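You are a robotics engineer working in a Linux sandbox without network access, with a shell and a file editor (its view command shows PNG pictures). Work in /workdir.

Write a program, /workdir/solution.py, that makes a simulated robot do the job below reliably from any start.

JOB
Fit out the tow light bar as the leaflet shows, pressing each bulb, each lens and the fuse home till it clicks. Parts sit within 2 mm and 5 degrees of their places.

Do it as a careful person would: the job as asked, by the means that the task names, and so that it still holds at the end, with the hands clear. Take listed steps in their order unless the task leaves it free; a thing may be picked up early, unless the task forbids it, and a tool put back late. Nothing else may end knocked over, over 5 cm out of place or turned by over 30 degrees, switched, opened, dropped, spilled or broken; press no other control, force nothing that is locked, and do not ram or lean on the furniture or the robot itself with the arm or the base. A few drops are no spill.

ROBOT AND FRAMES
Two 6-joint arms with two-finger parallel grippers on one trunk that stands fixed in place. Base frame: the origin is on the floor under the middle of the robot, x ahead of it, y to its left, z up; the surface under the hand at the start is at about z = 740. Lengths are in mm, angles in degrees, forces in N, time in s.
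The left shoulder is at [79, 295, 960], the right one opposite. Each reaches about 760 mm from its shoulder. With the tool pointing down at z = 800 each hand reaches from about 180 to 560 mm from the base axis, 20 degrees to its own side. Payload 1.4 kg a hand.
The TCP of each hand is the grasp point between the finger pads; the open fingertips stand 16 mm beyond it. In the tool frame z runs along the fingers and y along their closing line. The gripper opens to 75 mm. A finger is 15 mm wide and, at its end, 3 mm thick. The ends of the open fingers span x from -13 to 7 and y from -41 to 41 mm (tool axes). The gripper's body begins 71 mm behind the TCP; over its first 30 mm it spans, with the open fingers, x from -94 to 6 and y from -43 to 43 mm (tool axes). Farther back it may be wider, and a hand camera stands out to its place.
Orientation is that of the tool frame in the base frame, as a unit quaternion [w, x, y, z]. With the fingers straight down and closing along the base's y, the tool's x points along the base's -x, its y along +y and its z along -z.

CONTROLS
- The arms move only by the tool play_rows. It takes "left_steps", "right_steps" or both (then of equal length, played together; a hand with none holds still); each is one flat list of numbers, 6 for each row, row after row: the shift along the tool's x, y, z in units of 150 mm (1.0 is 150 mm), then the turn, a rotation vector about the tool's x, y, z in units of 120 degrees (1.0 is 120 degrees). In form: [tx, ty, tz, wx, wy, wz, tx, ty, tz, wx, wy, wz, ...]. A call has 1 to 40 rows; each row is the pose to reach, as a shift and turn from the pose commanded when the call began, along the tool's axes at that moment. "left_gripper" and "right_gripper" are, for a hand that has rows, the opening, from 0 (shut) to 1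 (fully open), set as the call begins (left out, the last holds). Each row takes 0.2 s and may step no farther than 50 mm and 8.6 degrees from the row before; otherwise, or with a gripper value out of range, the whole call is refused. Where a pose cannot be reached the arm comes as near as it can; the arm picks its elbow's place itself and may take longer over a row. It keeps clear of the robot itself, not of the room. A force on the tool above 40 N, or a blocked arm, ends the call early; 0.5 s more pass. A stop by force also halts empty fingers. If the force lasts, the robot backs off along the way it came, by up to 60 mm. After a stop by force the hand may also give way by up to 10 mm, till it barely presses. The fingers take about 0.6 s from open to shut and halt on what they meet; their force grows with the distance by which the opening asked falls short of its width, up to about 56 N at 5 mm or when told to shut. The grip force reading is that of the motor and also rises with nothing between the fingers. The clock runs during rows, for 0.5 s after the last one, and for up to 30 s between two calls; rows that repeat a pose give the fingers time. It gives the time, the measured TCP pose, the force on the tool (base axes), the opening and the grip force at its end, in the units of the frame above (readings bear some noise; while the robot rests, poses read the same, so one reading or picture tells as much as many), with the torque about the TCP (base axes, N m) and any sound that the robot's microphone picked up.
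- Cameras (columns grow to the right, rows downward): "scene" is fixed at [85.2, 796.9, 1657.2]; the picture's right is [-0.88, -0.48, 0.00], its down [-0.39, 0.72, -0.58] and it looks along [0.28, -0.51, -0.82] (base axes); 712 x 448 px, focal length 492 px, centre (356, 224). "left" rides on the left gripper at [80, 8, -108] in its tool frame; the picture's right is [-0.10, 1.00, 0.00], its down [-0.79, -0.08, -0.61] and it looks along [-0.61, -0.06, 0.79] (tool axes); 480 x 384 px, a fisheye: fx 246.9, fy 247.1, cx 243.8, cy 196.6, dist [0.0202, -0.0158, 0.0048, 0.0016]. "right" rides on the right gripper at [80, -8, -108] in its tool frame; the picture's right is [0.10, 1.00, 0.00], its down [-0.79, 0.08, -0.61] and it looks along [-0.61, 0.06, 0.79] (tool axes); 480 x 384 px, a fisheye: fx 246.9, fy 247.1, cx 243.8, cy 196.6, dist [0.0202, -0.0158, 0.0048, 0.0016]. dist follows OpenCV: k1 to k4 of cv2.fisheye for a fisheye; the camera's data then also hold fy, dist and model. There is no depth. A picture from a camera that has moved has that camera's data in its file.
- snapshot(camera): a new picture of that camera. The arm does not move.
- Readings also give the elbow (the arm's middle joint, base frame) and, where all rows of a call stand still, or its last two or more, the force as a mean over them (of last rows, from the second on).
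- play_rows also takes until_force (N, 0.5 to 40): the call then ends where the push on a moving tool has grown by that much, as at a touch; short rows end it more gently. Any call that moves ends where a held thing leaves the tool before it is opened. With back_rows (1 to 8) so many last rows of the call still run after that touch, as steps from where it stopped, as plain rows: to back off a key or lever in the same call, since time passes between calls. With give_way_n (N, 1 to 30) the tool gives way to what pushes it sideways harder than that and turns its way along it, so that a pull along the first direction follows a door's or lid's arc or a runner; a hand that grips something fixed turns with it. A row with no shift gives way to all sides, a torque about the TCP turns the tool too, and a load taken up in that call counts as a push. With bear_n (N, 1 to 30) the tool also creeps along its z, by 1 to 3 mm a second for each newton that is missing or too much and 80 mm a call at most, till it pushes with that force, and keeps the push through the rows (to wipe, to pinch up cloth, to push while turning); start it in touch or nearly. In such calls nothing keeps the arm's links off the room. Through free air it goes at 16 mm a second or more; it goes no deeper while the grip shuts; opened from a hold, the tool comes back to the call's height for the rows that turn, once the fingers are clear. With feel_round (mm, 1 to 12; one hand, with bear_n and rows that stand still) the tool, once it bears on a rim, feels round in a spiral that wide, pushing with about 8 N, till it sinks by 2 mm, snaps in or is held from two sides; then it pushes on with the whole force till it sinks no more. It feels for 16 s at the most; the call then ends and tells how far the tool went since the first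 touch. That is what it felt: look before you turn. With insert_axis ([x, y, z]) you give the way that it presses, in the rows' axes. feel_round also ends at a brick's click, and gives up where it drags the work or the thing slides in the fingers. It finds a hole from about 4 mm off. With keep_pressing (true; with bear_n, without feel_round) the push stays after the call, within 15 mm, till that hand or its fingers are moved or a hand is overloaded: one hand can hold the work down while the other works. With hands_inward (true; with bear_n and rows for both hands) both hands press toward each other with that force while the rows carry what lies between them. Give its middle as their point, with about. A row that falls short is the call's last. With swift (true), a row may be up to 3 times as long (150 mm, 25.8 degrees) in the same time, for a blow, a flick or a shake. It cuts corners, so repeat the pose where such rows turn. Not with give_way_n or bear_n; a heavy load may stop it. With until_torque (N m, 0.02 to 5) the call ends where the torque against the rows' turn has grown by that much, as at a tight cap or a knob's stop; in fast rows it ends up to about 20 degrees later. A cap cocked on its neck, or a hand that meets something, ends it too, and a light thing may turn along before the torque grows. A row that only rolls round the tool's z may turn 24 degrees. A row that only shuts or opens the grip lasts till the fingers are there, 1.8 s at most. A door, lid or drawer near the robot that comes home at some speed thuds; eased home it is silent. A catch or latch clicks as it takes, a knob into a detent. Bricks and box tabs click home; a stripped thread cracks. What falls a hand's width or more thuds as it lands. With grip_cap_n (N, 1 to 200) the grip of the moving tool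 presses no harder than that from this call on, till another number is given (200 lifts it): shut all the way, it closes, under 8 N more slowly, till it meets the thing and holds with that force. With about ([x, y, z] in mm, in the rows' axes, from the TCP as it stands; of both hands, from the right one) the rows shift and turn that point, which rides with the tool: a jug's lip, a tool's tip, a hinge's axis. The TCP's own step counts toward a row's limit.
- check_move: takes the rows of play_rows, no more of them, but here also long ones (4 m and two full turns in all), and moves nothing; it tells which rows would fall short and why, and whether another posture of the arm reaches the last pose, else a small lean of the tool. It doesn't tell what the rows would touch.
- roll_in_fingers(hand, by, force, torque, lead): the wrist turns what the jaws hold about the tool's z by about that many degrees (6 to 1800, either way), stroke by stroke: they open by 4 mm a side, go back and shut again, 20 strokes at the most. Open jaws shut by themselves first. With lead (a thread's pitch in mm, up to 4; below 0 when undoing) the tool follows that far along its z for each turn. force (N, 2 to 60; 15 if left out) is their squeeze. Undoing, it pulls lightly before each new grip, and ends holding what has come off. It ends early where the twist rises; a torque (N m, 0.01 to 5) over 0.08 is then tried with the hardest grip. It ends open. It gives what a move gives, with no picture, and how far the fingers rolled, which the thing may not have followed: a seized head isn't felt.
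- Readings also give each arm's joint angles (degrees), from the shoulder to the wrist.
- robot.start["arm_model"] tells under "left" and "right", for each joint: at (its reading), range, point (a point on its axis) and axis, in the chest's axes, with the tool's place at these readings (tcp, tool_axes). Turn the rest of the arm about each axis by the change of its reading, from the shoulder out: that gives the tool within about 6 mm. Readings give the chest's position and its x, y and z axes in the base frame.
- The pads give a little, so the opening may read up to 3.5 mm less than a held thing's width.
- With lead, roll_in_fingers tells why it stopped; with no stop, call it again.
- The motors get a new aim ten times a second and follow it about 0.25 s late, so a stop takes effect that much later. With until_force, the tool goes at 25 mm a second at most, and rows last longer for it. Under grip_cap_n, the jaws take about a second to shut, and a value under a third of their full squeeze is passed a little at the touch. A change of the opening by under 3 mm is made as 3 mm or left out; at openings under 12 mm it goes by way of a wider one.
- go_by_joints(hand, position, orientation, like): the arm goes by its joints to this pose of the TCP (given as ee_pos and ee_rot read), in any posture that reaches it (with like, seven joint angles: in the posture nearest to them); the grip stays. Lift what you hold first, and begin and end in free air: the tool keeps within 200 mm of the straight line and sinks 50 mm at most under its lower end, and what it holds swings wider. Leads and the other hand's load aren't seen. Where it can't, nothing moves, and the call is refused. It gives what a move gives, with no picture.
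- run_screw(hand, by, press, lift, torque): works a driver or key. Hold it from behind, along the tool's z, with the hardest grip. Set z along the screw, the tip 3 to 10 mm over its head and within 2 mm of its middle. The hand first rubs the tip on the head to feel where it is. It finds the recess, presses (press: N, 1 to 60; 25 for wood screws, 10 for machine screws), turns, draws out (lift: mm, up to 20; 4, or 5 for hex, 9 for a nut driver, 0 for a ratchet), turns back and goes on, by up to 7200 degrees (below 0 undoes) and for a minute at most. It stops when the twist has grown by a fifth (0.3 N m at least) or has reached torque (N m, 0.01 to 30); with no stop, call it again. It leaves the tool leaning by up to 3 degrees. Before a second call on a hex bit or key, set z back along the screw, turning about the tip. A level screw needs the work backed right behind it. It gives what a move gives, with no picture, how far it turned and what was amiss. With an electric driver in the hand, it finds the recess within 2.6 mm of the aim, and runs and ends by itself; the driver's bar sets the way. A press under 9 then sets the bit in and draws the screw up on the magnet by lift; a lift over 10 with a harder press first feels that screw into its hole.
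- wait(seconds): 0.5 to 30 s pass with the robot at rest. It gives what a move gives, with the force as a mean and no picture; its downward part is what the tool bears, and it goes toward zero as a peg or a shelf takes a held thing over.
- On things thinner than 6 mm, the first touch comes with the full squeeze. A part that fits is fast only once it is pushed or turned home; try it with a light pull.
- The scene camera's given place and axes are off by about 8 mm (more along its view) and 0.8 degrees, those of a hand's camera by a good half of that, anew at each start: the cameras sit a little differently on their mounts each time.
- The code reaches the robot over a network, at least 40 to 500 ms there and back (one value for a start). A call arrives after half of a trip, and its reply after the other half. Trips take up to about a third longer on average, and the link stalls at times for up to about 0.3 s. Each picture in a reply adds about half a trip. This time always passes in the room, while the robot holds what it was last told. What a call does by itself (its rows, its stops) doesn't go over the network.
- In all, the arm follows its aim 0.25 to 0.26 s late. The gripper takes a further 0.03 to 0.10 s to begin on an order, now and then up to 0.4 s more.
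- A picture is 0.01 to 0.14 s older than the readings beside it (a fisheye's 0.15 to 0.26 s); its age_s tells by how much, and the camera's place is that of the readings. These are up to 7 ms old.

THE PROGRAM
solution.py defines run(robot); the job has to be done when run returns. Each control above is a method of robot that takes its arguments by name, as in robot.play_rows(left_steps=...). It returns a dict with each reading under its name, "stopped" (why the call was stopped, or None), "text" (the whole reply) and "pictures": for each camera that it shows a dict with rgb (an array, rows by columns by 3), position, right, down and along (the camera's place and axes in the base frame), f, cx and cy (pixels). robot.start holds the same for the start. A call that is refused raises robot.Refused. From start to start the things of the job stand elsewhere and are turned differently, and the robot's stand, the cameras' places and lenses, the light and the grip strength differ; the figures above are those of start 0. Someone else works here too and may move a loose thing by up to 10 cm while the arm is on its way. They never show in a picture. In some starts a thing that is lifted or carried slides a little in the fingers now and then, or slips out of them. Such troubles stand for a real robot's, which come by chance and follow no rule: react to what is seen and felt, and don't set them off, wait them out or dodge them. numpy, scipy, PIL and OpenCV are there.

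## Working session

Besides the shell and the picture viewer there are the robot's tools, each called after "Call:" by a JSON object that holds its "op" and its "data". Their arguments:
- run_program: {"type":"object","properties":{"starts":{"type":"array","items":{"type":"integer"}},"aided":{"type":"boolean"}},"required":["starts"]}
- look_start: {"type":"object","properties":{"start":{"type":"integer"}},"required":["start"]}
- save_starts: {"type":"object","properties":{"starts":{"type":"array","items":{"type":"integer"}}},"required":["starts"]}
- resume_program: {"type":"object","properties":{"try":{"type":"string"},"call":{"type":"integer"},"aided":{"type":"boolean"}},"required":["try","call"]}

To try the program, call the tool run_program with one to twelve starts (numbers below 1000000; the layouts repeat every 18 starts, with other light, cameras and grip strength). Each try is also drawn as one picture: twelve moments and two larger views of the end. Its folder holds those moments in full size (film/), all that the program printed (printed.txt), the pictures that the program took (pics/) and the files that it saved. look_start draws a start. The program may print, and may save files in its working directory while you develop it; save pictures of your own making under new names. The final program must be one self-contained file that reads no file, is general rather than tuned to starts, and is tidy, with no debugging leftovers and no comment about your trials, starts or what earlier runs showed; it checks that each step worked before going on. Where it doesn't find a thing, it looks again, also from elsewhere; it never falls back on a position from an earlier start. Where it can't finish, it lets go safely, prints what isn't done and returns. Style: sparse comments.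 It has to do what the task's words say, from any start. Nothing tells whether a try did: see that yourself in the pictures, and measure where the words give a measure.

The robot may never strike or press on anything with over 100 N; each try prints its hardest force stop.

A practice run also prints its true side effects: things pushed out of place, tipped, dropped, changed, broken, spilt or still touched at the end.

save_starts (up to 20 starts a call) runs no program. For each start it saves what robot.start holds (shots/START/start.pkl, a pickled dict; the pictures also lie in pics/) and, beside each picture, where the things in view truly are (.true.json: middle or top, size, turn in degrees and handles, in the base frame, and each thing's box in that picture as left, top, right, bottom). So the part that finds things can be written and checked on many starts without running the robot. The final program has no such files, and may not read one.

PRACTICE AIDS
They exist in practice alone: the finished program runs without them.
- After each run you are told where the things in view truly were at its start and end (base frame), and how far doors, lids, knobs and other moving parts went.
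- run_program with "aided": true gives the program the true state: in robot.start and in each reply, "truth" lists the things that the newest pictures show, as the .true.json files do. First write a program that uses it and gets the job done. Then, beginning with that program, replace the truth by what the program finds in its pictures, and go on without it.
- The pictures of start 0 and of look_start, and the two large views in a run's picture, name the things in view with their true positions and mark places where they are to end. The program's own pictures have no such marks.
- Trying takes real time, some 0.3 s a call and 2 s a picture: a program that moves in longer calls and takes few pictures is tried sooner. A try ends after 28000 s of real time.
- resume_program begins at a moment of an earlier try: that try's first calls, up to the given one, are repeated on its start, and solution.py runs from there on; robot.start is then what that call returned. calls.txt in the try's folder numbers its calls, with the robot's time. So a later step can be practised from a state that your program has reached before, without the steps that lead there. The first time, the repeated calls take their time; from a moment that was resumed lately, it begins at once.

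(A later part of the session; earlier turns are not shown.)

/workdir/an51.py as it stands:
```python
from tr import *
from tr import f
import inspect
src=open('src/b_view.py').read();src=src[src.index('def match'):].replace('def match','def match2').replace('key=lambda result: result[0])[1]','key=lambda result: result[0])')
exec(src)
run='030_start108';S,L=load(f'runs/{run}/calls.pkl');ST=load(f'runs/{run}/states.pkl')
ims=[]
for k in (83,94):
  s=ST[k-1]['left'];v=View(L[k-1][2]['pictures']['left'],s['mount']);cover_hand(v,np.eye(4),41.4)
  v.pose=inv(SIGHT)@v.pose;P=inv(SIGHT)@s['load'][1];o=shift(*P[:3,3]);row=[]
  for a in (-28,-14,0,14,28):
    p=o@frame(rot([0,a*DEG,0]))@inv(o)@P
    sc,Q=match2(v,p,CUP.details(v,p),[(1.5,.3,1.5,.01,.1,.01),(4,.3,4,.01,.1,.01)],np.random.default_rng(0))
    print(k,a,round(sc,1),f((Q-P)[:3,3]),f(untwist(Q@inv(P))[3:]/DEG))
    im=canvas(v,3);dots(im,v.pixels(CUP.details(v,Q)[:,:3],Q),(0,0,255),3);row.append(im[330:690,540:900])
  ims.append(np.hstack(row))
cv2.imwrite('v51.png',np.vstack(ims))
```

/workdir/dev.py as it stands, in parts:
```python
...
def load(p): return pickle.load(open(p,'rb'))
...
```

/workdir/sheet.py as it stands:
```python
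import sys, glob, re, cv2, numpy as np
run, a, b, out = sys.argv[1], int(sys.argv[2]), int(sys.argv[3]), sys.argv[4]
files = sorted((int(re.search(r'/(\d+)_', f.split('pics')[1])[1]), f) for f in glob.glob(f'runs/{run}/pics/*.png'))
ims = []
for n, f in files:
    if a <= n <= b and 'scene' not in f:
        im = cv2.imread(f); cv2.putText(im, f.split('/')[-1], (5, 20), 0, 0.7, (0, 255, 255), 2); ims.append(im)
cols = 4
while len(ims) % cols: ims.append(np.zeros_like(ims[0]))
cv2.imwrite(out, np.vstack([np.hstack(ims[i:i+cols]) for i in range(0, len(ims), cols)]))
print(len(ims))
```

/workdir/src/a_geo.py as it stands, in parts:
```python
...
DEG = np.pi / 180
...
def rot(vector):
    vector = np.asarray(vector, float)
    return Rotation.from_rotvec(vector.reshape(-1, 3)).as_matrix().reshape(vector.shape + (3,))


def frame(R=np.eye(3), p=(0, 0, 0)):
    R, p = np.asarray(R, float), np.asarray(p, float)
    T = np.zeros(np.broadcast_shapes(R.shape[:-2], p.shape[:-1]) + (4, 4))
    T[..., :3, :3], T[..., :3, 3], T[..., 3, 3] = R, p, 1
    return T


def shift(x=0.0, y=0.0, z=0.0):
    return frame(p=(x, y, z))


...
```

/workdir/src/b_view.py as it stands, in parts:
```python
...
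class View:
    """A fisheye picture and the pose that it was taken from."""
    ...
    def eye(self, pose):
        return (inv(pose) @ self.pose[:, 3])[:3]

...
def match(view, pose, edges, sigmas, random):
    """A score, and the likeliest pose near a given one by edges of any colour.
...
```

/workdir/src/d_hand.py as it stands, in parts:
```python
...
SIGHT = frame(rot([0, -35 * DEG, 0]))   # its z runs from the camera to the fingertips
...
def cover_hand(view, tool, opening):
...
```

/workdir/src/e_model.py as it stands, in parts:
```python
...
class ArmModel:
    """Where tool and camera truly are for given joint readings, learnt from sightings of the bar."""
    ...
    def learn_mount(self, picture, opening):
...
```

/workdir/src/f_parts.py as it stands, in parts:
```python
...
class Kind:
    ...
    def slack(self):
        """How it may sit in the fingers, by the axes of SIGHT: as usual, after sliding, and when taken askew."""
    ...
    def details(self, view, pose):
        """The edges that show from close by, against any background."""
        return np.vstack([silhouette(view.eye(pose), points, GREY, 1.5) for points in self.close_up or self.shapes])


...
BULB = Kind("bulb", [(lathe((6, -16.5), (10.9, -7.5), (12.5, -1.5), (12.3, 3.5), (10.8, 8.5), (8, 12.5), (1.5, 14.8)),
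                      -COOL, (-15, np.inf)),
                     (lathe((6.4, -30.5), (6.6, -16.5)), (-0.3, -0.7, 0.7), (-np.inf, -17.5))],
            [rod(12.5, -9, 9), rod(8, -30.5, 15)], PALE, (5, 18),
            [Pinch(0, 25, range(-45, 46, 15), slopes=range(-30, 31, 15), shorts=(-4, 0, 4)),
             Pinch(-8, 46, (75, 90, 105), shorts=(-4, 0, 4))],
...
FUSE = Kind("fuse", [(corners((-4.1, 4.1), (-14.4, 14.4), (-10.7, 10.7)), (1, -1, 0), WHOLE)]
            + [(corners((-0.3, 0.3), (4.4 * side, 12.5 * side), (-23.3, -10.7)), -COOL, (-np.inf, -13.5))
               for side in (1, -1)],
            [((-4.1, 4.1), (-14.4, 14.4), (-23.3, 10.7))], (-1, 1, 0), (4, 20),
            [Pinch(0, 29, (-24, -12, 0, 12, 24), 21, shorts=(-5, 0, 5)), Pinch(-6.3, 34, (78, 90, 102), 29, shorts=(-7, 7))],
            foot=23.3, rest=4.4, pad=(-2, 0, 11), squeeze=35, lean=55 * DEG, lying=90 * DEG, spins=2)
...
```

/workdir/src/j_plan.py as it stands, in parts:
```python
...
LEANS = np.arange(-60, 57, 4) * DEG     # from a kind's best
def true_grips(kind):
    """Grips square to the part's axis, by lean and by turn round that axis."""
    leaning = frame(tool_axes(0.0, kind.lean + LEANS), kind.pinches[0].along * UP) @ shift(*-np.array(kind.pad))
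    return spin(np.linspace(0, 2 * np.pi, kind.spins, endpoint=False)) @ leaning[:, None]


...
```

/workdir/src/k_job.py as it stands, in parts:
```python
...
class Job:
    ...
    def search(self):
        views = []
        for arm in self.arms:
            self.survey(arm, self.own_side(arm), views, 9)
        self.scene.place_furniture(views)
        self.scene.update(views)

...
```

```bash
cd /workdir && cat runs/034_start311/pics/461_right.json; echo; cat src/d_hand.py | head -60; cat src/e_model.py; cat dev.py
```

```text
{"position": [395.9, -276.4, 768.8], "right": [-0.2543, 0.9484, -0.1894], "down": [-0.3707, 0.0853, 0.9248], "along": [0.8933, 0.3053, 0.3299], "f": 246.9, "cx": 243.8, "cy": 196.6, "fy": 247.1, "dist": [0.0202, -0.0158, 0.0048, 0.0016], "model": "fisheye", "age_s": 0.194}


# ---------------------------------------------------------------- the hand

FULL_OPENING = 75.0
FINGER_FRONT = 6.0
# Sections of a finger in tool axes: z, x of the back edge, inner and outer face beyond the half opening.
FINGER = np.array([[12.5, -5, 0, 2.7], [1.5, -14, -0.2, 4.6], [-13.5, -29, 0.8, 7.2], [-31.5, -48, 2.6, 14.6],
                   [-47.5, -75, 3.7, 21.4], [-55, -94, 4.2, 24], [-72, -94, 4.5, 24]])
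FINGERTIP = FINGER[0, 0]
SIGHT = frame(rot([0, -35 * DEG, 0]))   # its z runs from the camera to the fingertips


def finger_outline(opening):
    rows = []
    for side in (1, -1):
        line = [(back, side * (opening / 2 + inner), z) for z, back, inner, _ in FINGER[3::-1]]
        line.append((FINGER_FRONT, side * opening / 2, FINGERTIP))
        line += [(FINGER_FRONT, side * (opening / 2 + outer), z) for z, _, _, outer in FINGER[:5]]
        line = line[::-side]
        rows += [straight(a, b, 5, (1, 0, 0)) for a, b in zip(line, line[1:])]
    return np.vstack(rows)


def cover_hand(view, tool, opening):
    for side in (1, -1):
        sections = [corners((back, FINGER_FRONT), side * (opening / 2 + np.array([inner, outer])), (z,))
                    for z, back, inner, outer in FINGER]
        for a, b in zip(sections, sections[1:]):
            view.cover(np.vstack([a, b]), tool, 2)
    view.cover(corners((-94, 8), np.linspace(-43, 43, 5), (-64, -110)), tool, 3)


def finger_points():
    """Points on the shut fingers, and the side that each opens to."""
    rows = []
    for z in (12.5, 7, 1.5, -6, -13.5, -22, -31.5, -37, -42, -47.5, -55, -72):
        back, inner, outer = (np.interp(-z, -FINGER[:, 0], FINGER[:, k]) for k in (1, 2, 3))
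        for x, side in itertools.product(np.linspace(back, FINGER_FRONT, 3 + int(-back / 18)), (1, -1)):
            rows += [(x, side * y, z, side) for y in (inner, outer)]
    return np.array(rows)


FINGER_POINTS = finger_points()


def hand_balls(opening, mount):
    """Balls (x, y, z, radius) that stand for the fingers, the body and the camera."""
    camera = mount[:3, 3] - 11 * mount[:3, 2]
    body = [(x, y, -82, 15) for x in (-80, -56, -32, -8) for y in (-29, 0, 29)]
    body += [(-44, 0, -115, 32), (-44, 0, -145, 32), (-80, 0, -105, 22), (-44, 0, -185, 65), (*camera, 17)]
    body += [(*(camera + share * ((-14, 0, -135) - camera)), 10) for share in (0.25, 0.5, 0.75)]
    spread = np.outer(np.r_[FINGER_POINTS[:, 3], np.zeros(len(body))], (0, 0.5, 0, 0))
    return np.vstack([FINGER_POINTS * (1, 1, 1, 0), body]) + np.multiply.outer(opening, spread)


# ------------------------------------------------------------- calibration

def read_pose(reading, side):
    w, x, y, z = reading[side + "_ee_rot"]
    return frame(Rotation.from_quat([x, y, z, w]).as_matrix(), reading[side + "_ee_pos"])


def gravity_torques(pose, points, axes):
    centres = [(points[..., 1, :] + points[..., 2, :]) / 2, (points[..., 2, :] + points[..., 3, :]) / 2,
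               points[..., 4, :], pose[..., :3, 3] - 110 * pose[..., :3, 2] - 40 * pose[..., :3, 0]]
    torques = 0
    for centre, mass, joints in zip(centres, (1.2, 1.0, 0.4, 0.8), (2, 3, 4, 6)):
        moment = np.cross(centre[..., None, :] - points, -0.00981 * mass * UP)
        torques = torques + dot(axes, moment) * (np.arange(6) < joints)
    return torques


class ArmModel:
    """Where tool and camera truly are for given joint readings, learnt from sightings of the bar."""

    # Twist of the base, joint offsets, sag per N m, twist of the camera's mount about the TCP.
    SIGMA = np.r_[200, 400, 10, 0.015, 0.015, 0.15, 0, [0.04] * 5, 0, 0.002, 0.002, 0.005, 0.005, 0,
                  0.4, 0.4, 0.5, 0.008, 0.008, 0.008]
    PLAY = 0.12 * DEG

    def __init__(self, start, side):
        joints = np.array(start["arm_model"][side]["point"]) + start["chest position"]
        self.base = shift(joints[0, 0], joints[0, 1], joints[1, 2])
        picture = start["pictures"][side]
        axes = Rotation.from_matrix(np.c_[picture["right"], picture["down"], picture["along"]]).as_matrix()
        self.given_mount = inv(read_pose(start, side)) @ frame(axes, picture["position"])
        self.mount_known = False
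        self.guess = shift(-550, 0, -TABLE_Z) @ self.base
        self.values = np.zeros(len(self.SIGMA))
        self.sightings = []

    def placed(self, values=None):
        return self.guess @ twist((self.values if values is None else values)[..., :6])

    def mount(self, values=None):
        return twist((self.values if values is None else values)[..., 18:]) @ self.given_mount

    def errors(self, q, values=None):
        values = self.values if values is None else values
        return values[..., 6:12] + values[..., 12:18] * gravity_torques(*chain(q))

    def tool(self, q, values=None):
        return self.placed(values) @ chain(q + self.errors(q, values))[0]

    def joints(self, pose):
        """The joint readings at which the tool truly has this pose."""
        true = joints_for(inv(self.placed()) @ pose)
        return true - self.errors(true - self.errors(true))

    def jacobian(self, q, point):
        base = self.placed()
        local = jacobian(q + self.errors(q), (inv(base) @ np.r_[point, 1])[:3])
        return np.kron(np.eye(2), base[:3, :3]) @ local

    def robot_base(self):
        """The frame in which the robot reads its poses, as far as the tool's true place tells."""
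        q = np.array([sighting[0] for sighting in self.sightings] or [TUCKED])
        return shift(*np.mean(self.tool(q) - self.base @ chain(q)[0], axis=0)[:3, 3])

    def learn_mount(self, picture, opening):
        view, outline = View(picture, self.given_mount), finger_outline(opening)
        sigma = [4, 4, 4, 0.008, 0.008, 0.008]
        fits = [Fit([view], shift(*guess), lambda _, pose: seen_from(view.eye(pose), outline), sigma,
                    (8, 5, 3, 2, 1.5, 1.5), 5) for guess in corners((-4, 4), (-4, 4), (-4, 4))]
        best = max(fits, key=lambda fit: fit.hits)
        if best.share > 0.45:
            self.given_mount, self.mount_known = inv(best.pose) @ self.given_mount, True

    def learn(self, q, camera, information):
        play = self.jacobian(q, np.zeros(3)) * self.PLAY
        noise = 4 * inv(information + 1e-6 * np.eye(6)) + play @ play.T + np.diag([0.1] * 3 + [1e-6] * 3)
        self.sightings.append((q, inv(camera), np.linalg.cholesky(inv(noise)).T))
        qs, seen, whiten = (np.array(column) for column in zip(*self.sightings))
        probes = np.vstack([0 * self.SIGMA, np.diag(self.SIGMA * 1e-4)])
        for _ in range(4):
            values = (self.values + probes)[:, None]
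            gap = untwist(self.tool(qs, values) @ self.mount(values) @ seen)
            misfit = np.einsum("nij,knj->kni", whiten, gap)
            misfit /= np.sqrt(1 + np.sum(misfit[0] ** 2, axis=1, keepdims=True) / 40)
            slope = (misfit[1:] - misfit[0]).reshape(len(self.SIGMA), -1) * 1e4
            drift = self.values / np.maximum(self.SIGMA, 1e-9)
            step = np.linalg.solve(slope @ slope.T + np.eye(len(slope)), -slope @ misfit[0].ravel() - drift)
            self.values = self.values + step * self.SIGMA
import glob,pickle,time,sys
from tools import *
for f in sorted(glob.glob('/workdir/src/[a-y]_*.py')): exec(compile(open(f).read(),f,'exec'))
np.set_printoptions(linewidth=220,suppress=True,precision=2)
def load(p): return pickle.load(open(p,'rb'))
def canvas(v,s=2): 
    return cv2.resize(v.rgb[...,::-1].clip(0,255).astype(np.uint8),None,fx=s,fy=s,interpolation=cv2.INTER_CUBIC)
def dots(im,u,c,s=2,r=1):
    for p in u:
        if np.all(np.abs(p)<2000): cv2.circle(im,(int((p[0]+.5)*s*16-8),int((p[1]+.5)*s*16-8)),int(r*16),c,-1,cv2.LINE_AA,4)
def ortho(v,o,eu,ev,us,vs,res=.25,step=10,T=np.eye(4)):
    U,Vv=np.meshgrid(np.arange(us[0],us[1],res),np.arange(vs[0],vs[1],res))
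    P=np.array(o,float)+U[...,None]*np.array(eu)+Vv[...,None]*np.array(ev)
    im=(255*(v.colours(v.pixels(P,T)).clip(0,255)/255)**.7).astype(np.uint8)[...,::-1].copy();ov=im.copy()
    for u in range(-500,500,step):
        x=int(round((u-us[0])/res));y=int(round((u-vs[0])/res))
        if 0<=x<im.shape[1]: cv2.line(ov,(x,0),(x,im.shape[0]),(0,255,255),1);cv2.putText(im,str(u),(x+2,12),0,.35,(255,255,0))
        if 0<=y<im.shape[0]: cv2.line(ov,(0,y),(im.shape[1],y),(0,255,255),1);cv2.putText(im,str(u),(2,y-2),0,.35,(255,255,0))
    return cv2.addWeighted(im,.8,ov,.2,0)
def survey(run):
    N=load(f'runs/{run}/notes.pkl');V=[]
    for side,q,pic,tool,mount in N['views']:
        v=View(pic,tool@mount);cover_hand(v,tool,75);v.side=side;v.picture=pic;V.append(v)
    return N,V
def mosaic(V,z=0,res=1.,xs=(-520,420),ys=(-700,700)):
    X,Y=np.meshgrid(np.arange(xs[1],xs[0],-res),np.arange(ys[1],ys[0],-res),indexing='ij');P=np.stack([X,Y,0*X+z],-1)
    best=np.zeros(X.shape);im=np.zeros(X.shape+(3,))
    for v in V:
        u=v.pixels(P);d=v.pose[:3,3]-P;w=v.is_free(u)*d[...,2]**2/norm(d,axis=-1)**3
        m=w>best;im[m]=v.colours(u)[m];best=np.maximum(best,w)
    im=im.clip(0,255).astype(np.uint8)[...,::-1].copy()
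    for x in range(-500,500,100):
        r=int((xs[1]-x)/res);cv2.line(im,(0,r),(12,r),(0,255,255));cv2.putText(im,str(x),(14,r+4),0,.4,(0,255,255))
    for y in range(-700,700,100):
        c=int((ys[1]-y)/res);cv2.line(im,(c,0),(c,12),(0,255,255));cv2.putText(im,str(y),(c-12,24),0,.4,(0,255,255))
    return im
def true_parts(run,N):
    S=load(f'runs/{run}/calls.pkl')[0];out=[]
    for t in S['truth']:
        k={'reflector':'cup','push-in':'bulb','amber':'amber lens','red':'red lens','white':'white lens','green':'fuse'}.get(t['name'].split()[0])
        if k: out.append((k,apply(N['base'],np.array([t['centre']]))[0],t['yaw'],t['tilt']))
    return out
RUNS=sorted([p.split('/')[-2] for p in glob.glob('/workdir/runs/01[4-6]_*/notes.pkl')],key=lambda r:int(r.split('start')[1]))
def model(d):
    m=ArmModel.__new__(ArmModel);m.__dict__.update(d);return m
def robot_base(N):
    ms=[model(d) for d in N['models'].values()]
    return shift(*np.mean([(m.tool(q)-m.base@chain(q)[0])[:3,3] for m in ms for q,_,_ in m.sightings],axis=0))
COL={'cup':(255,255,0),'bulb':(255,0,255),'white lens':(255,0,0),'red lens':(0,255,0),'amber lens':(0,0,255),'fuse':(0,255,255)}
```

```bash
cd /workdir && python - <<'EOF'
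import cv2, numpy as np
ims=[]
for n in (406,414,419,434,445,461,476,493,506):
    im=cv2.imread(f'runs/034_start311/pics/{n}_right.png')
    if n==406: im=cv2.resize(im,(600,600))
    else: im=cv2.resize(im[60:230,160:330],(600,600),interpolation=cv2.INTER_CUBIC)
    cv2.putText(im,str(n),(5,25),0,0.9,(0,255,0),2); ims.append(im)
cv2.imwrite('/tmp/s1.png',np.vstack([np.hstack(ims[i:i+3]) for i in (0,3,6)]))
EOF
```

```text
(no output)
```

View /tmp/s1.png

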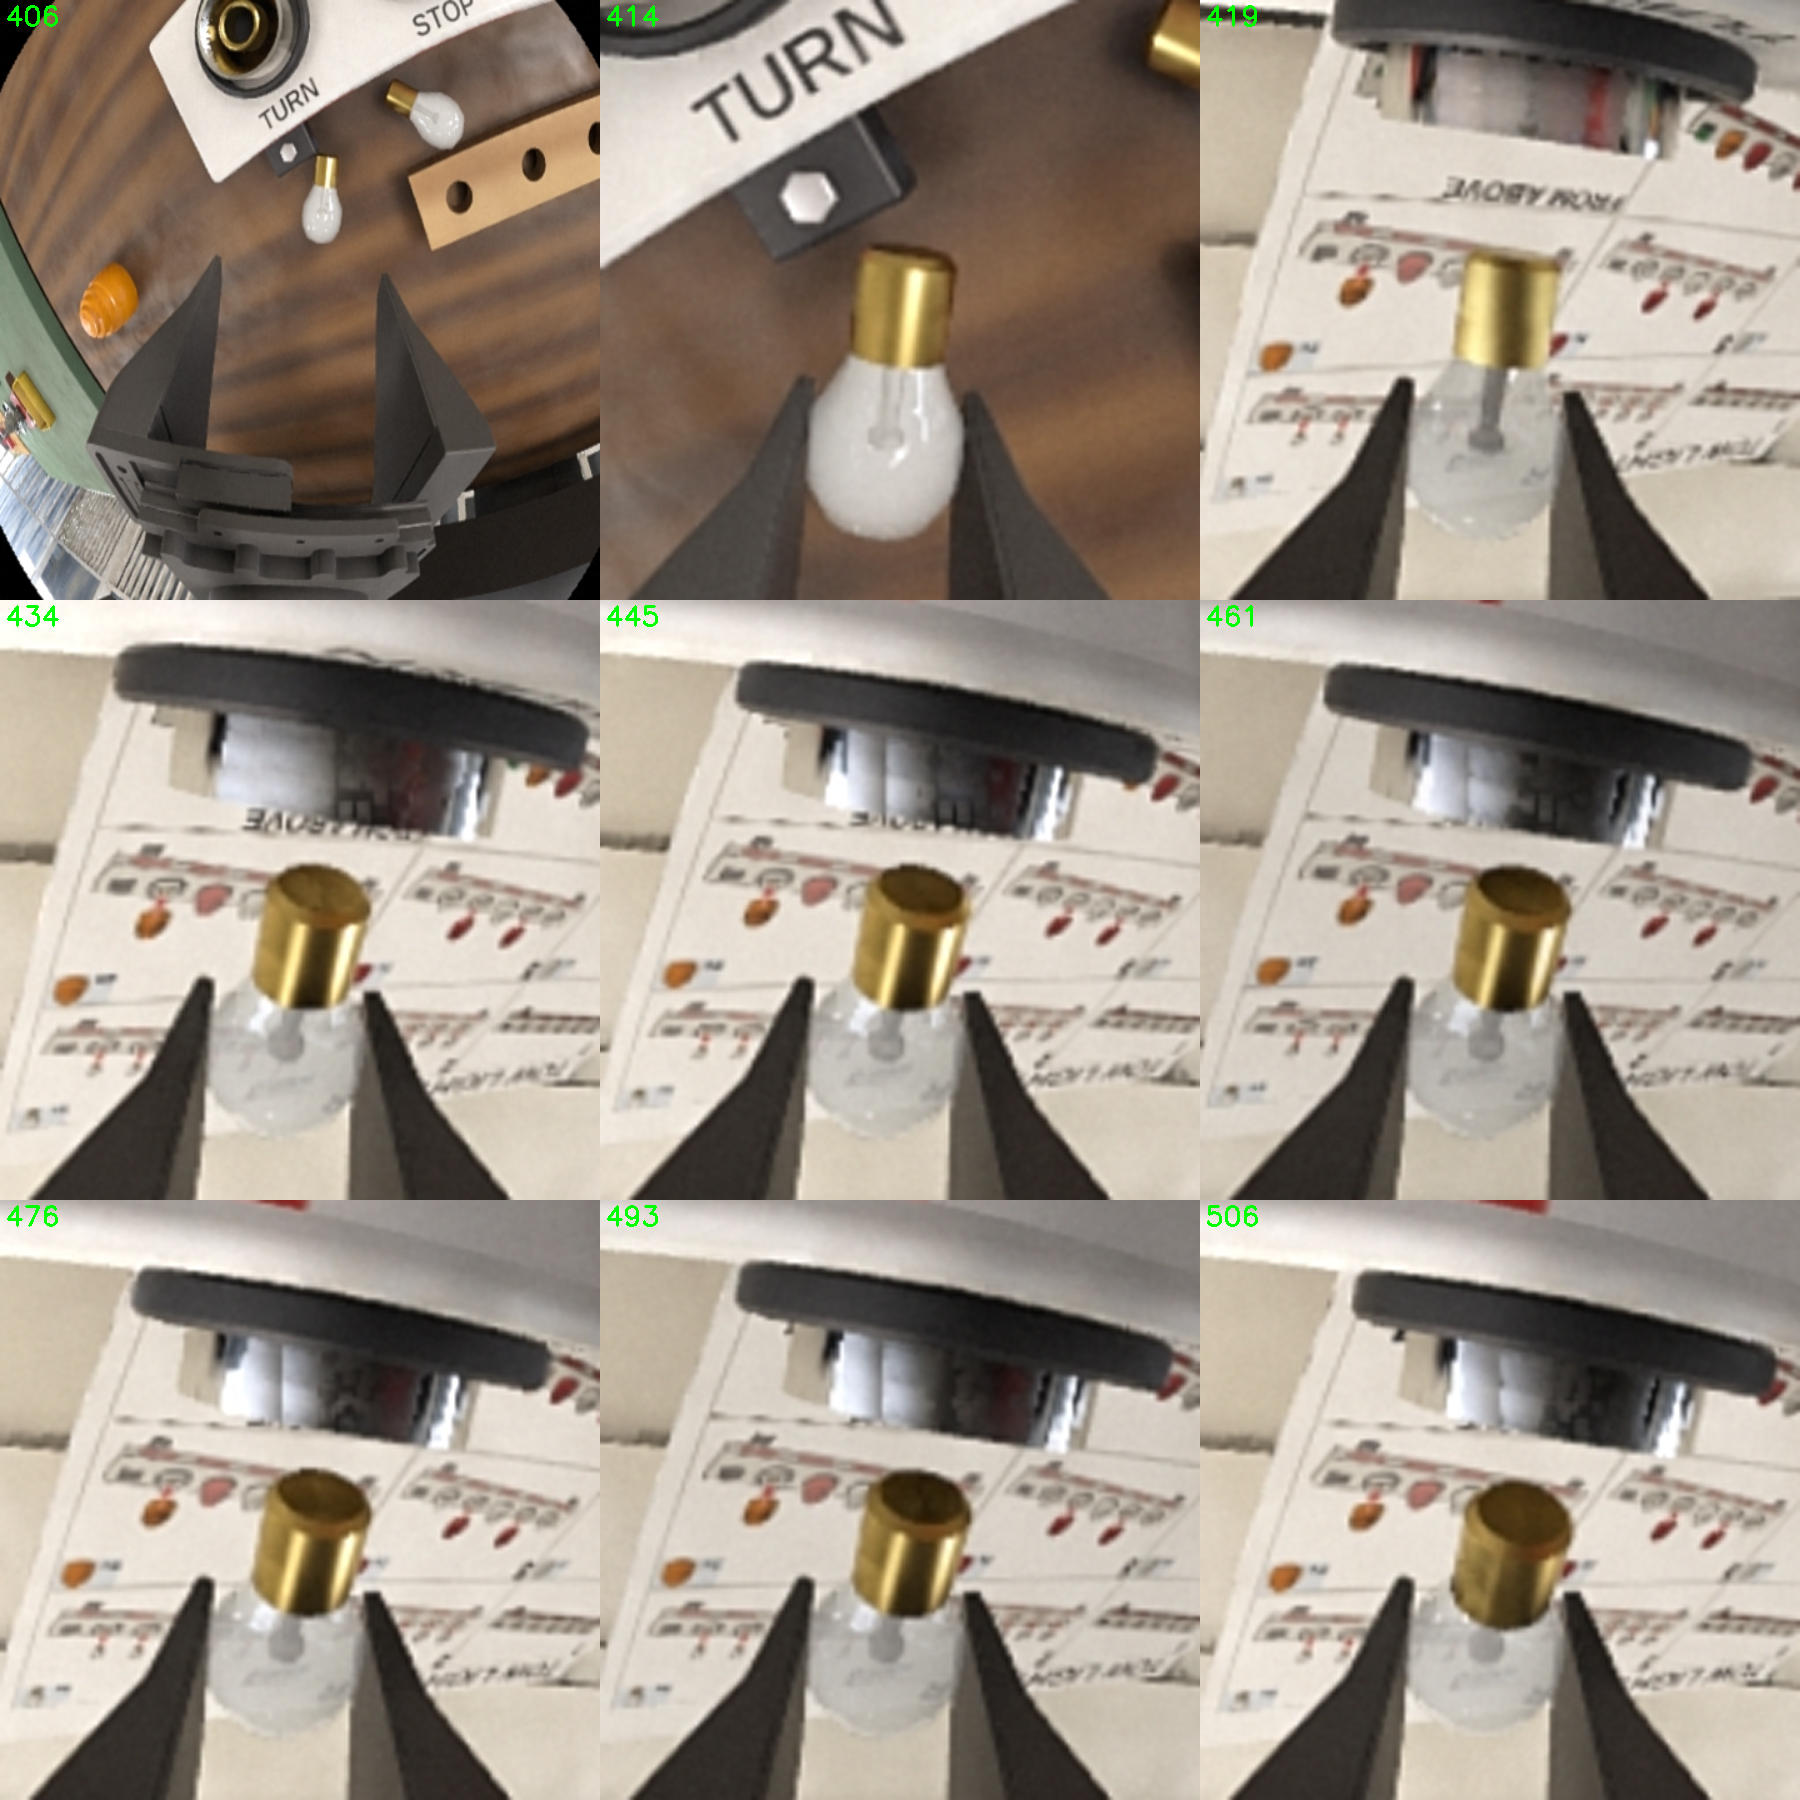

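```bash
cd /workdir
cat an36.py; cat tools.py | head -30; ls -la held.pkl; df -h . | tail -1; du -sh runs
```

```text
"""in-hand estimate vs truth at each loaded snapshot; builds held.pkl"""
from tr import *
from tr import f
D=[]
for run in sorted(glob.glob('runs/019_*')+glob.glob('runs/02[1-9]_*')):
    run=run[5:];S,L=load(f'runs/{run}/calls.pkl');ST=load(f'runs/{run}/states.pkl');B=barframe(ST);last=S;cur=None
    for k,(n,kw,r) in enumerate(L,1):
        if n=='play_rows' and 'refused' not in r: last=r
        st=ST.get(k-1)
        if not st: continue
        side=kw['camera'] if n=='snapshot' else 'left' if 'left_steps' in kw else 'right'
        if not any(st[s]['load'] for s in('left','right')): cur=None
        ld=st[side]['load']
        if not ld: continue
        if cur is None: cur=dict(run=run,k=k,kind=ld[0],prior=ld[1],looks=[],side=side);D.append(cur)
        if n=='snapshot' and k in ST and ST[k][side]['load']:
            s=ST[k][side];P=s['pose']@ld[1];c=(P@[0,0,CZ.get(ld[0],12.5),1])[:3]
            T=[t for t in truths(r,B) if t[0]==ld[0]]
            if not T: continue
            t=min(T,key=lambda t:norm(t[1]-c))
            if norm(t[1]-c)>25: continue
            cur['looks'].append(dict(k=k,pic=r['pictures'][side],mount=s['mount'],tool=s['pose'],before=ld[1],after=s['load'][1],truth=t,opening=last[side+'_grip_width']))
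pickle.dump([d for d in D if d['looks']],open('held.pkl','wb'))
import cv2, numpy as np, pickle, json
def crop(path, box, s, out):
    im=cv2.imread(path)
    if box: im=im[box[1]:box[3], box[0]:box[2]]
    cv2.imwrite(out, cv2.resize(im,None,fx=s,fy=s,interpolation=cv2.INTER_CUBIC))
def montage(paths, cols, out, s=1):
    ims=[cv2.imread(p) if isinstance(p,str) else p for p in paths]
    ims=[cv2.resize(i,None,fx=s,fy=s,interpolation=cv2.INTER_CUBIC if s>1 else cv2.INTER_AREA) for i in ims]
    h=max(i.shape[0] for i in ims); w=max(i.shape[1] for i in ims)
    rows=(len(ims)+cols-1)//cols
    M=np.zeros((rows*h,cols*w,3),np.uint8)
    for k,i in enumerate(ims):
        M[k//cols*h:k//cols*h+i.shape[0], k%cols*w:k%cols*w+i.shape[1]]=i
    cv2.imwrite(out,M)
def scatter(x,y,xl,yl,size=(240,240),title='',step=None):
    im=np.full((size[1],size[0],3),255,np.uint8)
    X=lambda x:int((x-xl[0])/(xl[1]-xl[0])*size[0]);Y=lambda y:int((yl[1]-y)/(yl[1]-yl[0])*size[1])
    for v in np.linspace(*xl,9): cv2.line(im,(X(v),0),(X(v),size[1]),(220,220,220))
    for v in np.linspace(*yl,9): cv2.line(im,(0,Y(v)),(size[0],Y(v)),(220,220,220))
    cv2.line(im,(X(0),0),(X(0),size[1]),(120,120,120));cv2.line(im,(0,Y(0)),(size[0],Y(0)),(120,120,120))
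    for a,b in zip(x,y): cv2.circle(im,(X(a),Y(b)),1,(200,0,0),-1)
    cv2.putText(im,title,(3,12),0,.4,(0,0,200));cv2.rectangle(im,(0,0),(size[0]-1,size[1]-1),(0,0,0))
    return im
-rw-r--r-- 1 agent agent 369149675 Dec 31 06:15 held.pkl
/dev/vda        252G   15G   67G  18% /
13G	runs
```

```bash
cd /workdir && sed -e "s#glob.glob('runs/019_\*')+glob.glob('runs/02\[1-9\]_\*')#glob.glob('runs/02[1-5]_*')+glob.glob('runs/033_*')#" -e "s#if d\['looks'\]\]#if d['looks']]#" -e "s#held.pkl#held2.pkl#" -e "s#if not ld: continue#if not ld or ld[0] not in ('bulb','fuse'): continue#" an36.py > an51.py && time python an51.py && python - <<'EOF'
from dev import *
D=load('held2.pkl')
import collections
print(collections.Counter((d['kind'],len(d['looks'])) for d in D))
d=[d for d in D if len(d['looks'])>2][0]
print(d['looks'][0]['truth'], d['prior'])
EOF
sed -n 1,25p tr.py
```

```text
Counter({('bulb', 2): 156, ('bulb', 1): 98, ('fuse', 1): 58, ('fuse', 2): 32, ('bulb', 3): 25, ('fuse', 3): 23, ('bulb', 13): 5, ('bulb', 4): 5, ('bulb', 5): 4, ('fuse', 4): 4, ('fuse', 8): 3, ('bulb', 6): 2, ('fuse', 5): 2, ('bulb', 10): 1, ('bulb', 16): 1, ('fuse', 11): 1, ('fuse', 14): 1})
('bulb', array([-243.,  -54.,   41.]), 79, 147.0) [[-0.66 -0.01 -0.75 -0.77]
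 [-0.    1.   -0.01  0.  ]
 [ 0.75 -0.   -0.66  4.32]
 [ 0.    0.    0.    1.  ]]
"""python tr.py RUN a b: per-call trace with the truth of the held/nearest part"""
from dev import *
np.set_printoptions(precision=1)
NAME={'reflector':'cup','push-in':'bulb','amber':'amber lens','red':'red lens','white':'white lens','green':'fuse'}
CZ={'cup':-5.5,'bulb':-7.7,'fuse':-6.3}
def barframe(ST):
    b=ST[max(ST)]['base'];p=-b[:3,3];return shift(-(510 if p[0]<535 else 560),-(round((p[1]-35)/50)*50+35),-741)
def truths(r,B): return [(NAME[t['name'].split()[0]],apply(B,np.array([t['centre']]))[0],t['tilt'],t['yaw']) for t in r.get('truth',[]) if t['name'].split()[0] in NAME]
def f(v): return '['+' '.join(f'{x:.1f}' for x in v)+']'
if __name__=='__main__':
  run=sys.argv[1];S,L=load(f'runs/{run}/calls.pkl');ST=load(f'runs/{run}/states.pkl');B=barframe(ST)
  notes={}
  for l in open(f'runs/{run}/log.txt'):
    if l.strip(): notes.setdefault(int(l.split()[0]),[]).append(l.split(None,1)[1].strip())
  for a,b in zip(sys.argv[2::2],sys.argv[3::2]):
   for k in range(int(a)-1,int(b)):
    n,kw,r=L[k];extra=' | '.join(x[:60] for x in notes.get(k+1,[]) if x.split()[0] not in('step','touch'))
    if n!='play_rows': print(k+1,n,extra);continue
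    side='left' if 'left_steps' in kw else 'right';s=ST.get(k+1,ST[k])[side];ld=s['load'] or ST[k][side]['load'];T=truths(r,B)
    c=(s['pose']@ld[1]@[0,0,CZ.get(ld[0],12.5),1])[:3] if ld else s['pose'][:3,3]
    T=[t for t in T if not ld or t[0]==ld[0]];t=min(T,key=lambda t:norm(t[1]-c)) if T else None
    o=np.array([0,0,0]) if abs(c[0])>25 else np.array([0,-245 if c[1]<-215 else round(c[1]/85)*85,0])
    tilt=f(untwist(s['pose']@ld[1])[3:5]/DEG) if ld and (s['pose']@ld[1])[2,2]>.7 else ''
    print(k+1,side[0],f(c-o),tilt,'true',*((t[0][:3] if not ld else '',f(t[1]-o).replace('.0',''),t[2]) if t else ()),'F',f(r[side+'_ft_force']),'w',r[side+'_grip_width'],'SNAP'*('heard' in r['text']),(r['stopped'] or '')[15:50],extra[:40] if not extra.startswith('press') else '')
    if k+1==int(b): print()
real	0m11.937s
user	0m6.219s
sys	0m2.095s
```

```bash
cd /workdir && cat > an52.py <<'EOF'
from dev import *
import json
rng=np.random.default_rng(0)
ANG=np.array([-45,-30,-15,0,15,30,45])
def profile(pic,mount,kind,pose,opening,angles=ANG):
    view=View(pic,mount);cover_hand(view,np.eye(4),opening)
    view.pose=inv(SIGHT)@mount;pose=inv(SIGHT)@pose;out=[]
    for a in angles:
        g=shift(*pose[:3,3])@frame(rot([0,a*DEG,0]))@shift(*-pose[:3,3])@pose
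        sl=kind.slack[2:].copy()
        if a: sl[:,4]=0.1
        out.append(match(view,g,kind.details(view,g),sl,rng)[0])
    return np.array(out)
def picture(p):
    d=json.load(open(p[:-3]+'json'));d['rgb']=cv2.imread(p)[...,::-1].copy();return d
def mount311():
    pic=picture('runs/034_start311/pics/000_right.png')
    m=ArmModel.__new__(ArmModel);D=load('runs/033_start203/states.pkl');m.given_mount=D[0]['right']['mount'] if 0 in D else D[min(D)]['right']['mount']
    for _ in range(2): m.learn_mount(pic,75)
    return m.given_mount
if __name__=='__main__':
    M=mount311();g=true_grips(BULB);i=int(np.argmin(np.abs(BULB.lean+LEANS-73*DEG)))
    pose=inv(g[i,0])
    for n in (414,419,434,445,461,476,493,506):
        s=profile(picture(f'runs/034_start311/pics/{n}_right.png'),M,BULB,pose,24)
        print(n,s[3].round(1),(s-s[3]).round(1))
    R=[]
    for d in load('held2.pkl'):
        kind={'bulb':BULB,'fuse':FUSE}[d['kind']]
        for j,l in enumerate(d['looks'][:6]):
            if len(d['looks'])<2: continue
            s=profile(l['pic'],l['mount'],kind,l['before'],l['opening'])
            P=l['tool']@l['before']
            R.append((d['run'],l['k'],d['kind'],j,s,l['truth'][2],np.arccos(P[2,2])/DEG,l['truth'][3],P,l['tool']))
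    pickle.dump(R,open('an52.pkl','wb'))
EOF
time timeout 570 python an52.py
```

```text
414 57.4 [ 2.3  2.2  0.2  0.   2.6 -3.6 -9.8]
419 51.8 [ 1.1  1.  -2.5  0.   1.1 -4.3 -4.9]
434 45.8 [ 6.   2.8 -1.7  0.  14.6 17.6 13.9]
445 46.4 [ 5.8  3.4 -1.6  0.  14.2 17.7 14.3]
461 45.0 [ 5.6  2.1 -1.7  0.  15.  18.6 15.3]
476 43.9 [ 8.4  4.5 -0.9  0.  16.6 20.7 18.3]
493 44.3 [ 8.2  5.  -1.1  0.  15.5 19.6 17.8]
506 41.6 [ 5.3  0.4  5.1  0.  17.2 21.2 22. ]
real	4m47.767s
user	4m28.060s
sys	0m19.861s
```

```bash
cd /workdir && cat > an53.py <<'EOF'
from dev import *
np.set_printoptions(precision=1)
R=load('an52.pkl')
for kind in 'bulb','fuse':
    rows=[r for r in R if r[2]==kind]
    gain=np.array([np.delete(r[4],3).max()-r[4][3] for r in rows]);far=np.array([r[4][[0,1,5,6]].max()-r[4][3] for r in rows])
    ok=np.array([abs(r[5]-r[6])<9 for r in rows])
    print(kind,len(rows),ok.sum(),'gain pct',np.percentile(gain[ok],[50,90,97,99,100]),'far',np.percentile(far[ok],[50,90,97,99,100]))
    for r,g,o in zip(rows,gain,ok):
        if g>7 or not o: print('  ',r[0],r[1],r[3],'s0',round(r[4][3]),r[4]-r[4][3],'true tilt',r[5],'mine',round(r[6]))
EOF
python an53.py | head -90
```

```text
bulb 481 481 gain pct [-0.2  1.9  3.1  4.4  9.8] far [-4.3 -0.4  1.4  3.   9.8]
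   023_start32 395 0 s0 54 [ 9.8  8.3  1.9  0.  -2.9 -6.  -8.9] true tilt 79 mine 79
   024_start32 166 0 s0 55 [ 7.5  7.5  3.1  0.  -2.4 -6.1 -7.6] true tilt 79 mine 79
fuse 189 189 gain pct [-0.5  1.8  2.7  3.9 16. ] far [-3.8  0.9  2.2  3.1 16. ]
   024_start34 249 2 s0 28 [ 3.6  6.4  4.3  0.   8.   9.  16. ] true tilt 1 mine 0
```

```bash
cd /workdir && cat runs/034_start306/printed.txt; python - <<'EOF'
import glob,re,json,numpy as np
fs=sorted((int(re.search(r'pics/(\d+)_',f)[1]),f) for f in glob.glob('runs/034_start306/pics/*.json') if 'scene' not in f)
for n,f in fs:
    if 60<n<520:
        d=json.load(open(f));print(n,f.split('_')[-1][0],*np.round(d['position']).astype(int),end='; ')
EOF
```

```text
Setback: cup 1 does not go in
Setback: right arm: held back
All parts are fitted.
63 r 386 -170 1070; 65 r 411 -13 980; 68 r 342 -73 1080; 72 r 478 -364 1040; 74 r 395 -274 1058; 78 r 388 -501 1022; 82 r 468 -224 1037; 86 r 358 -358 1032; 90 r 416 -146 1057; 94 l 436 492 910; 103 l 440 492 869; 108 l 448 221 914; 115 l 447 220 885; 120 l 447 221 949; 124 l 207 362 911; 133 l 209 361 869; 137 l 444 277 914; 149 l 442 275 882; 155 l 443 275 946; 160 r 543 -272 879; 173 r 550 -273 838; 177 r 450 -59 881; 188 r 450 -58 864; 200 r 445 -60 858; 209 r 440 -62 840; 218 r 443 -63 843; 229 r 440 -63 841; 239 r 441 -59 840; 249 r 441 -64 841; 260 r 445 -63 838; 269 r 442 -63 840; 279 r 441 -64 842; 284 r 440 -65 895; 286 r 292 -201 845; 295 r 292 -201 838; 297 r 305 -130 1048; 299 r 285 -41 1067; 301 r 367 -120 970; 304 r 214 -174 1029; 309 l 301 -12 912; 321 l 303 -9 868; 325 l 440 361 913; 336 l 439 361 881; 341 l 440 362 947; 346 r 498 -31 862; 361 r 422 -196 1073; 364 r 452 -110 982; 366 r 519 -187 1038; 369 r 388 -6 991; 371 r 496 -28 863; 385 r 500 -28 818; 389 r 444 -59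 863; 399 r 442 -61 846; 407 r 443 -60 848; 416 r 443 -61 832; 421 r 443 -61 899; 426 l 589 478 843; 437 l 591 482 799; 441 l 425 139 839; 451 l 422 141 830; 461 l 426 140 821; 470 l 421 142 807; 476 l 422 143 873; 478 l 229 54 958; 486 l 226 55 918; 490 l 441 88 832; 507 l 432 42 936; 519 l 376 462 906; 
```

```bash
cd /workdir && python - <<'EOF'
import cv2, numpy as np
ims=[]
for n in (160,173,177,188,200,209,239,279,284,286,295,346,371,385,389,416):
    im=cv2.imread(f'runs/034_start306/pics/{n}_right.png')
    im=cv2.resize(im[0:300,90:390],(450,450),interpolation=cv2.INTER_CUBIC)
    cv2.putText(im,str(n),(5,25),0,0.9,(0,255,0),2); ims.append(im)
cv2.imwrite('/tmp/s1.png',np.vstack([np.hstack(ims[i:i+4]) for i in (0,4,8,12)]))
EOF
```

```text
(no output)
```

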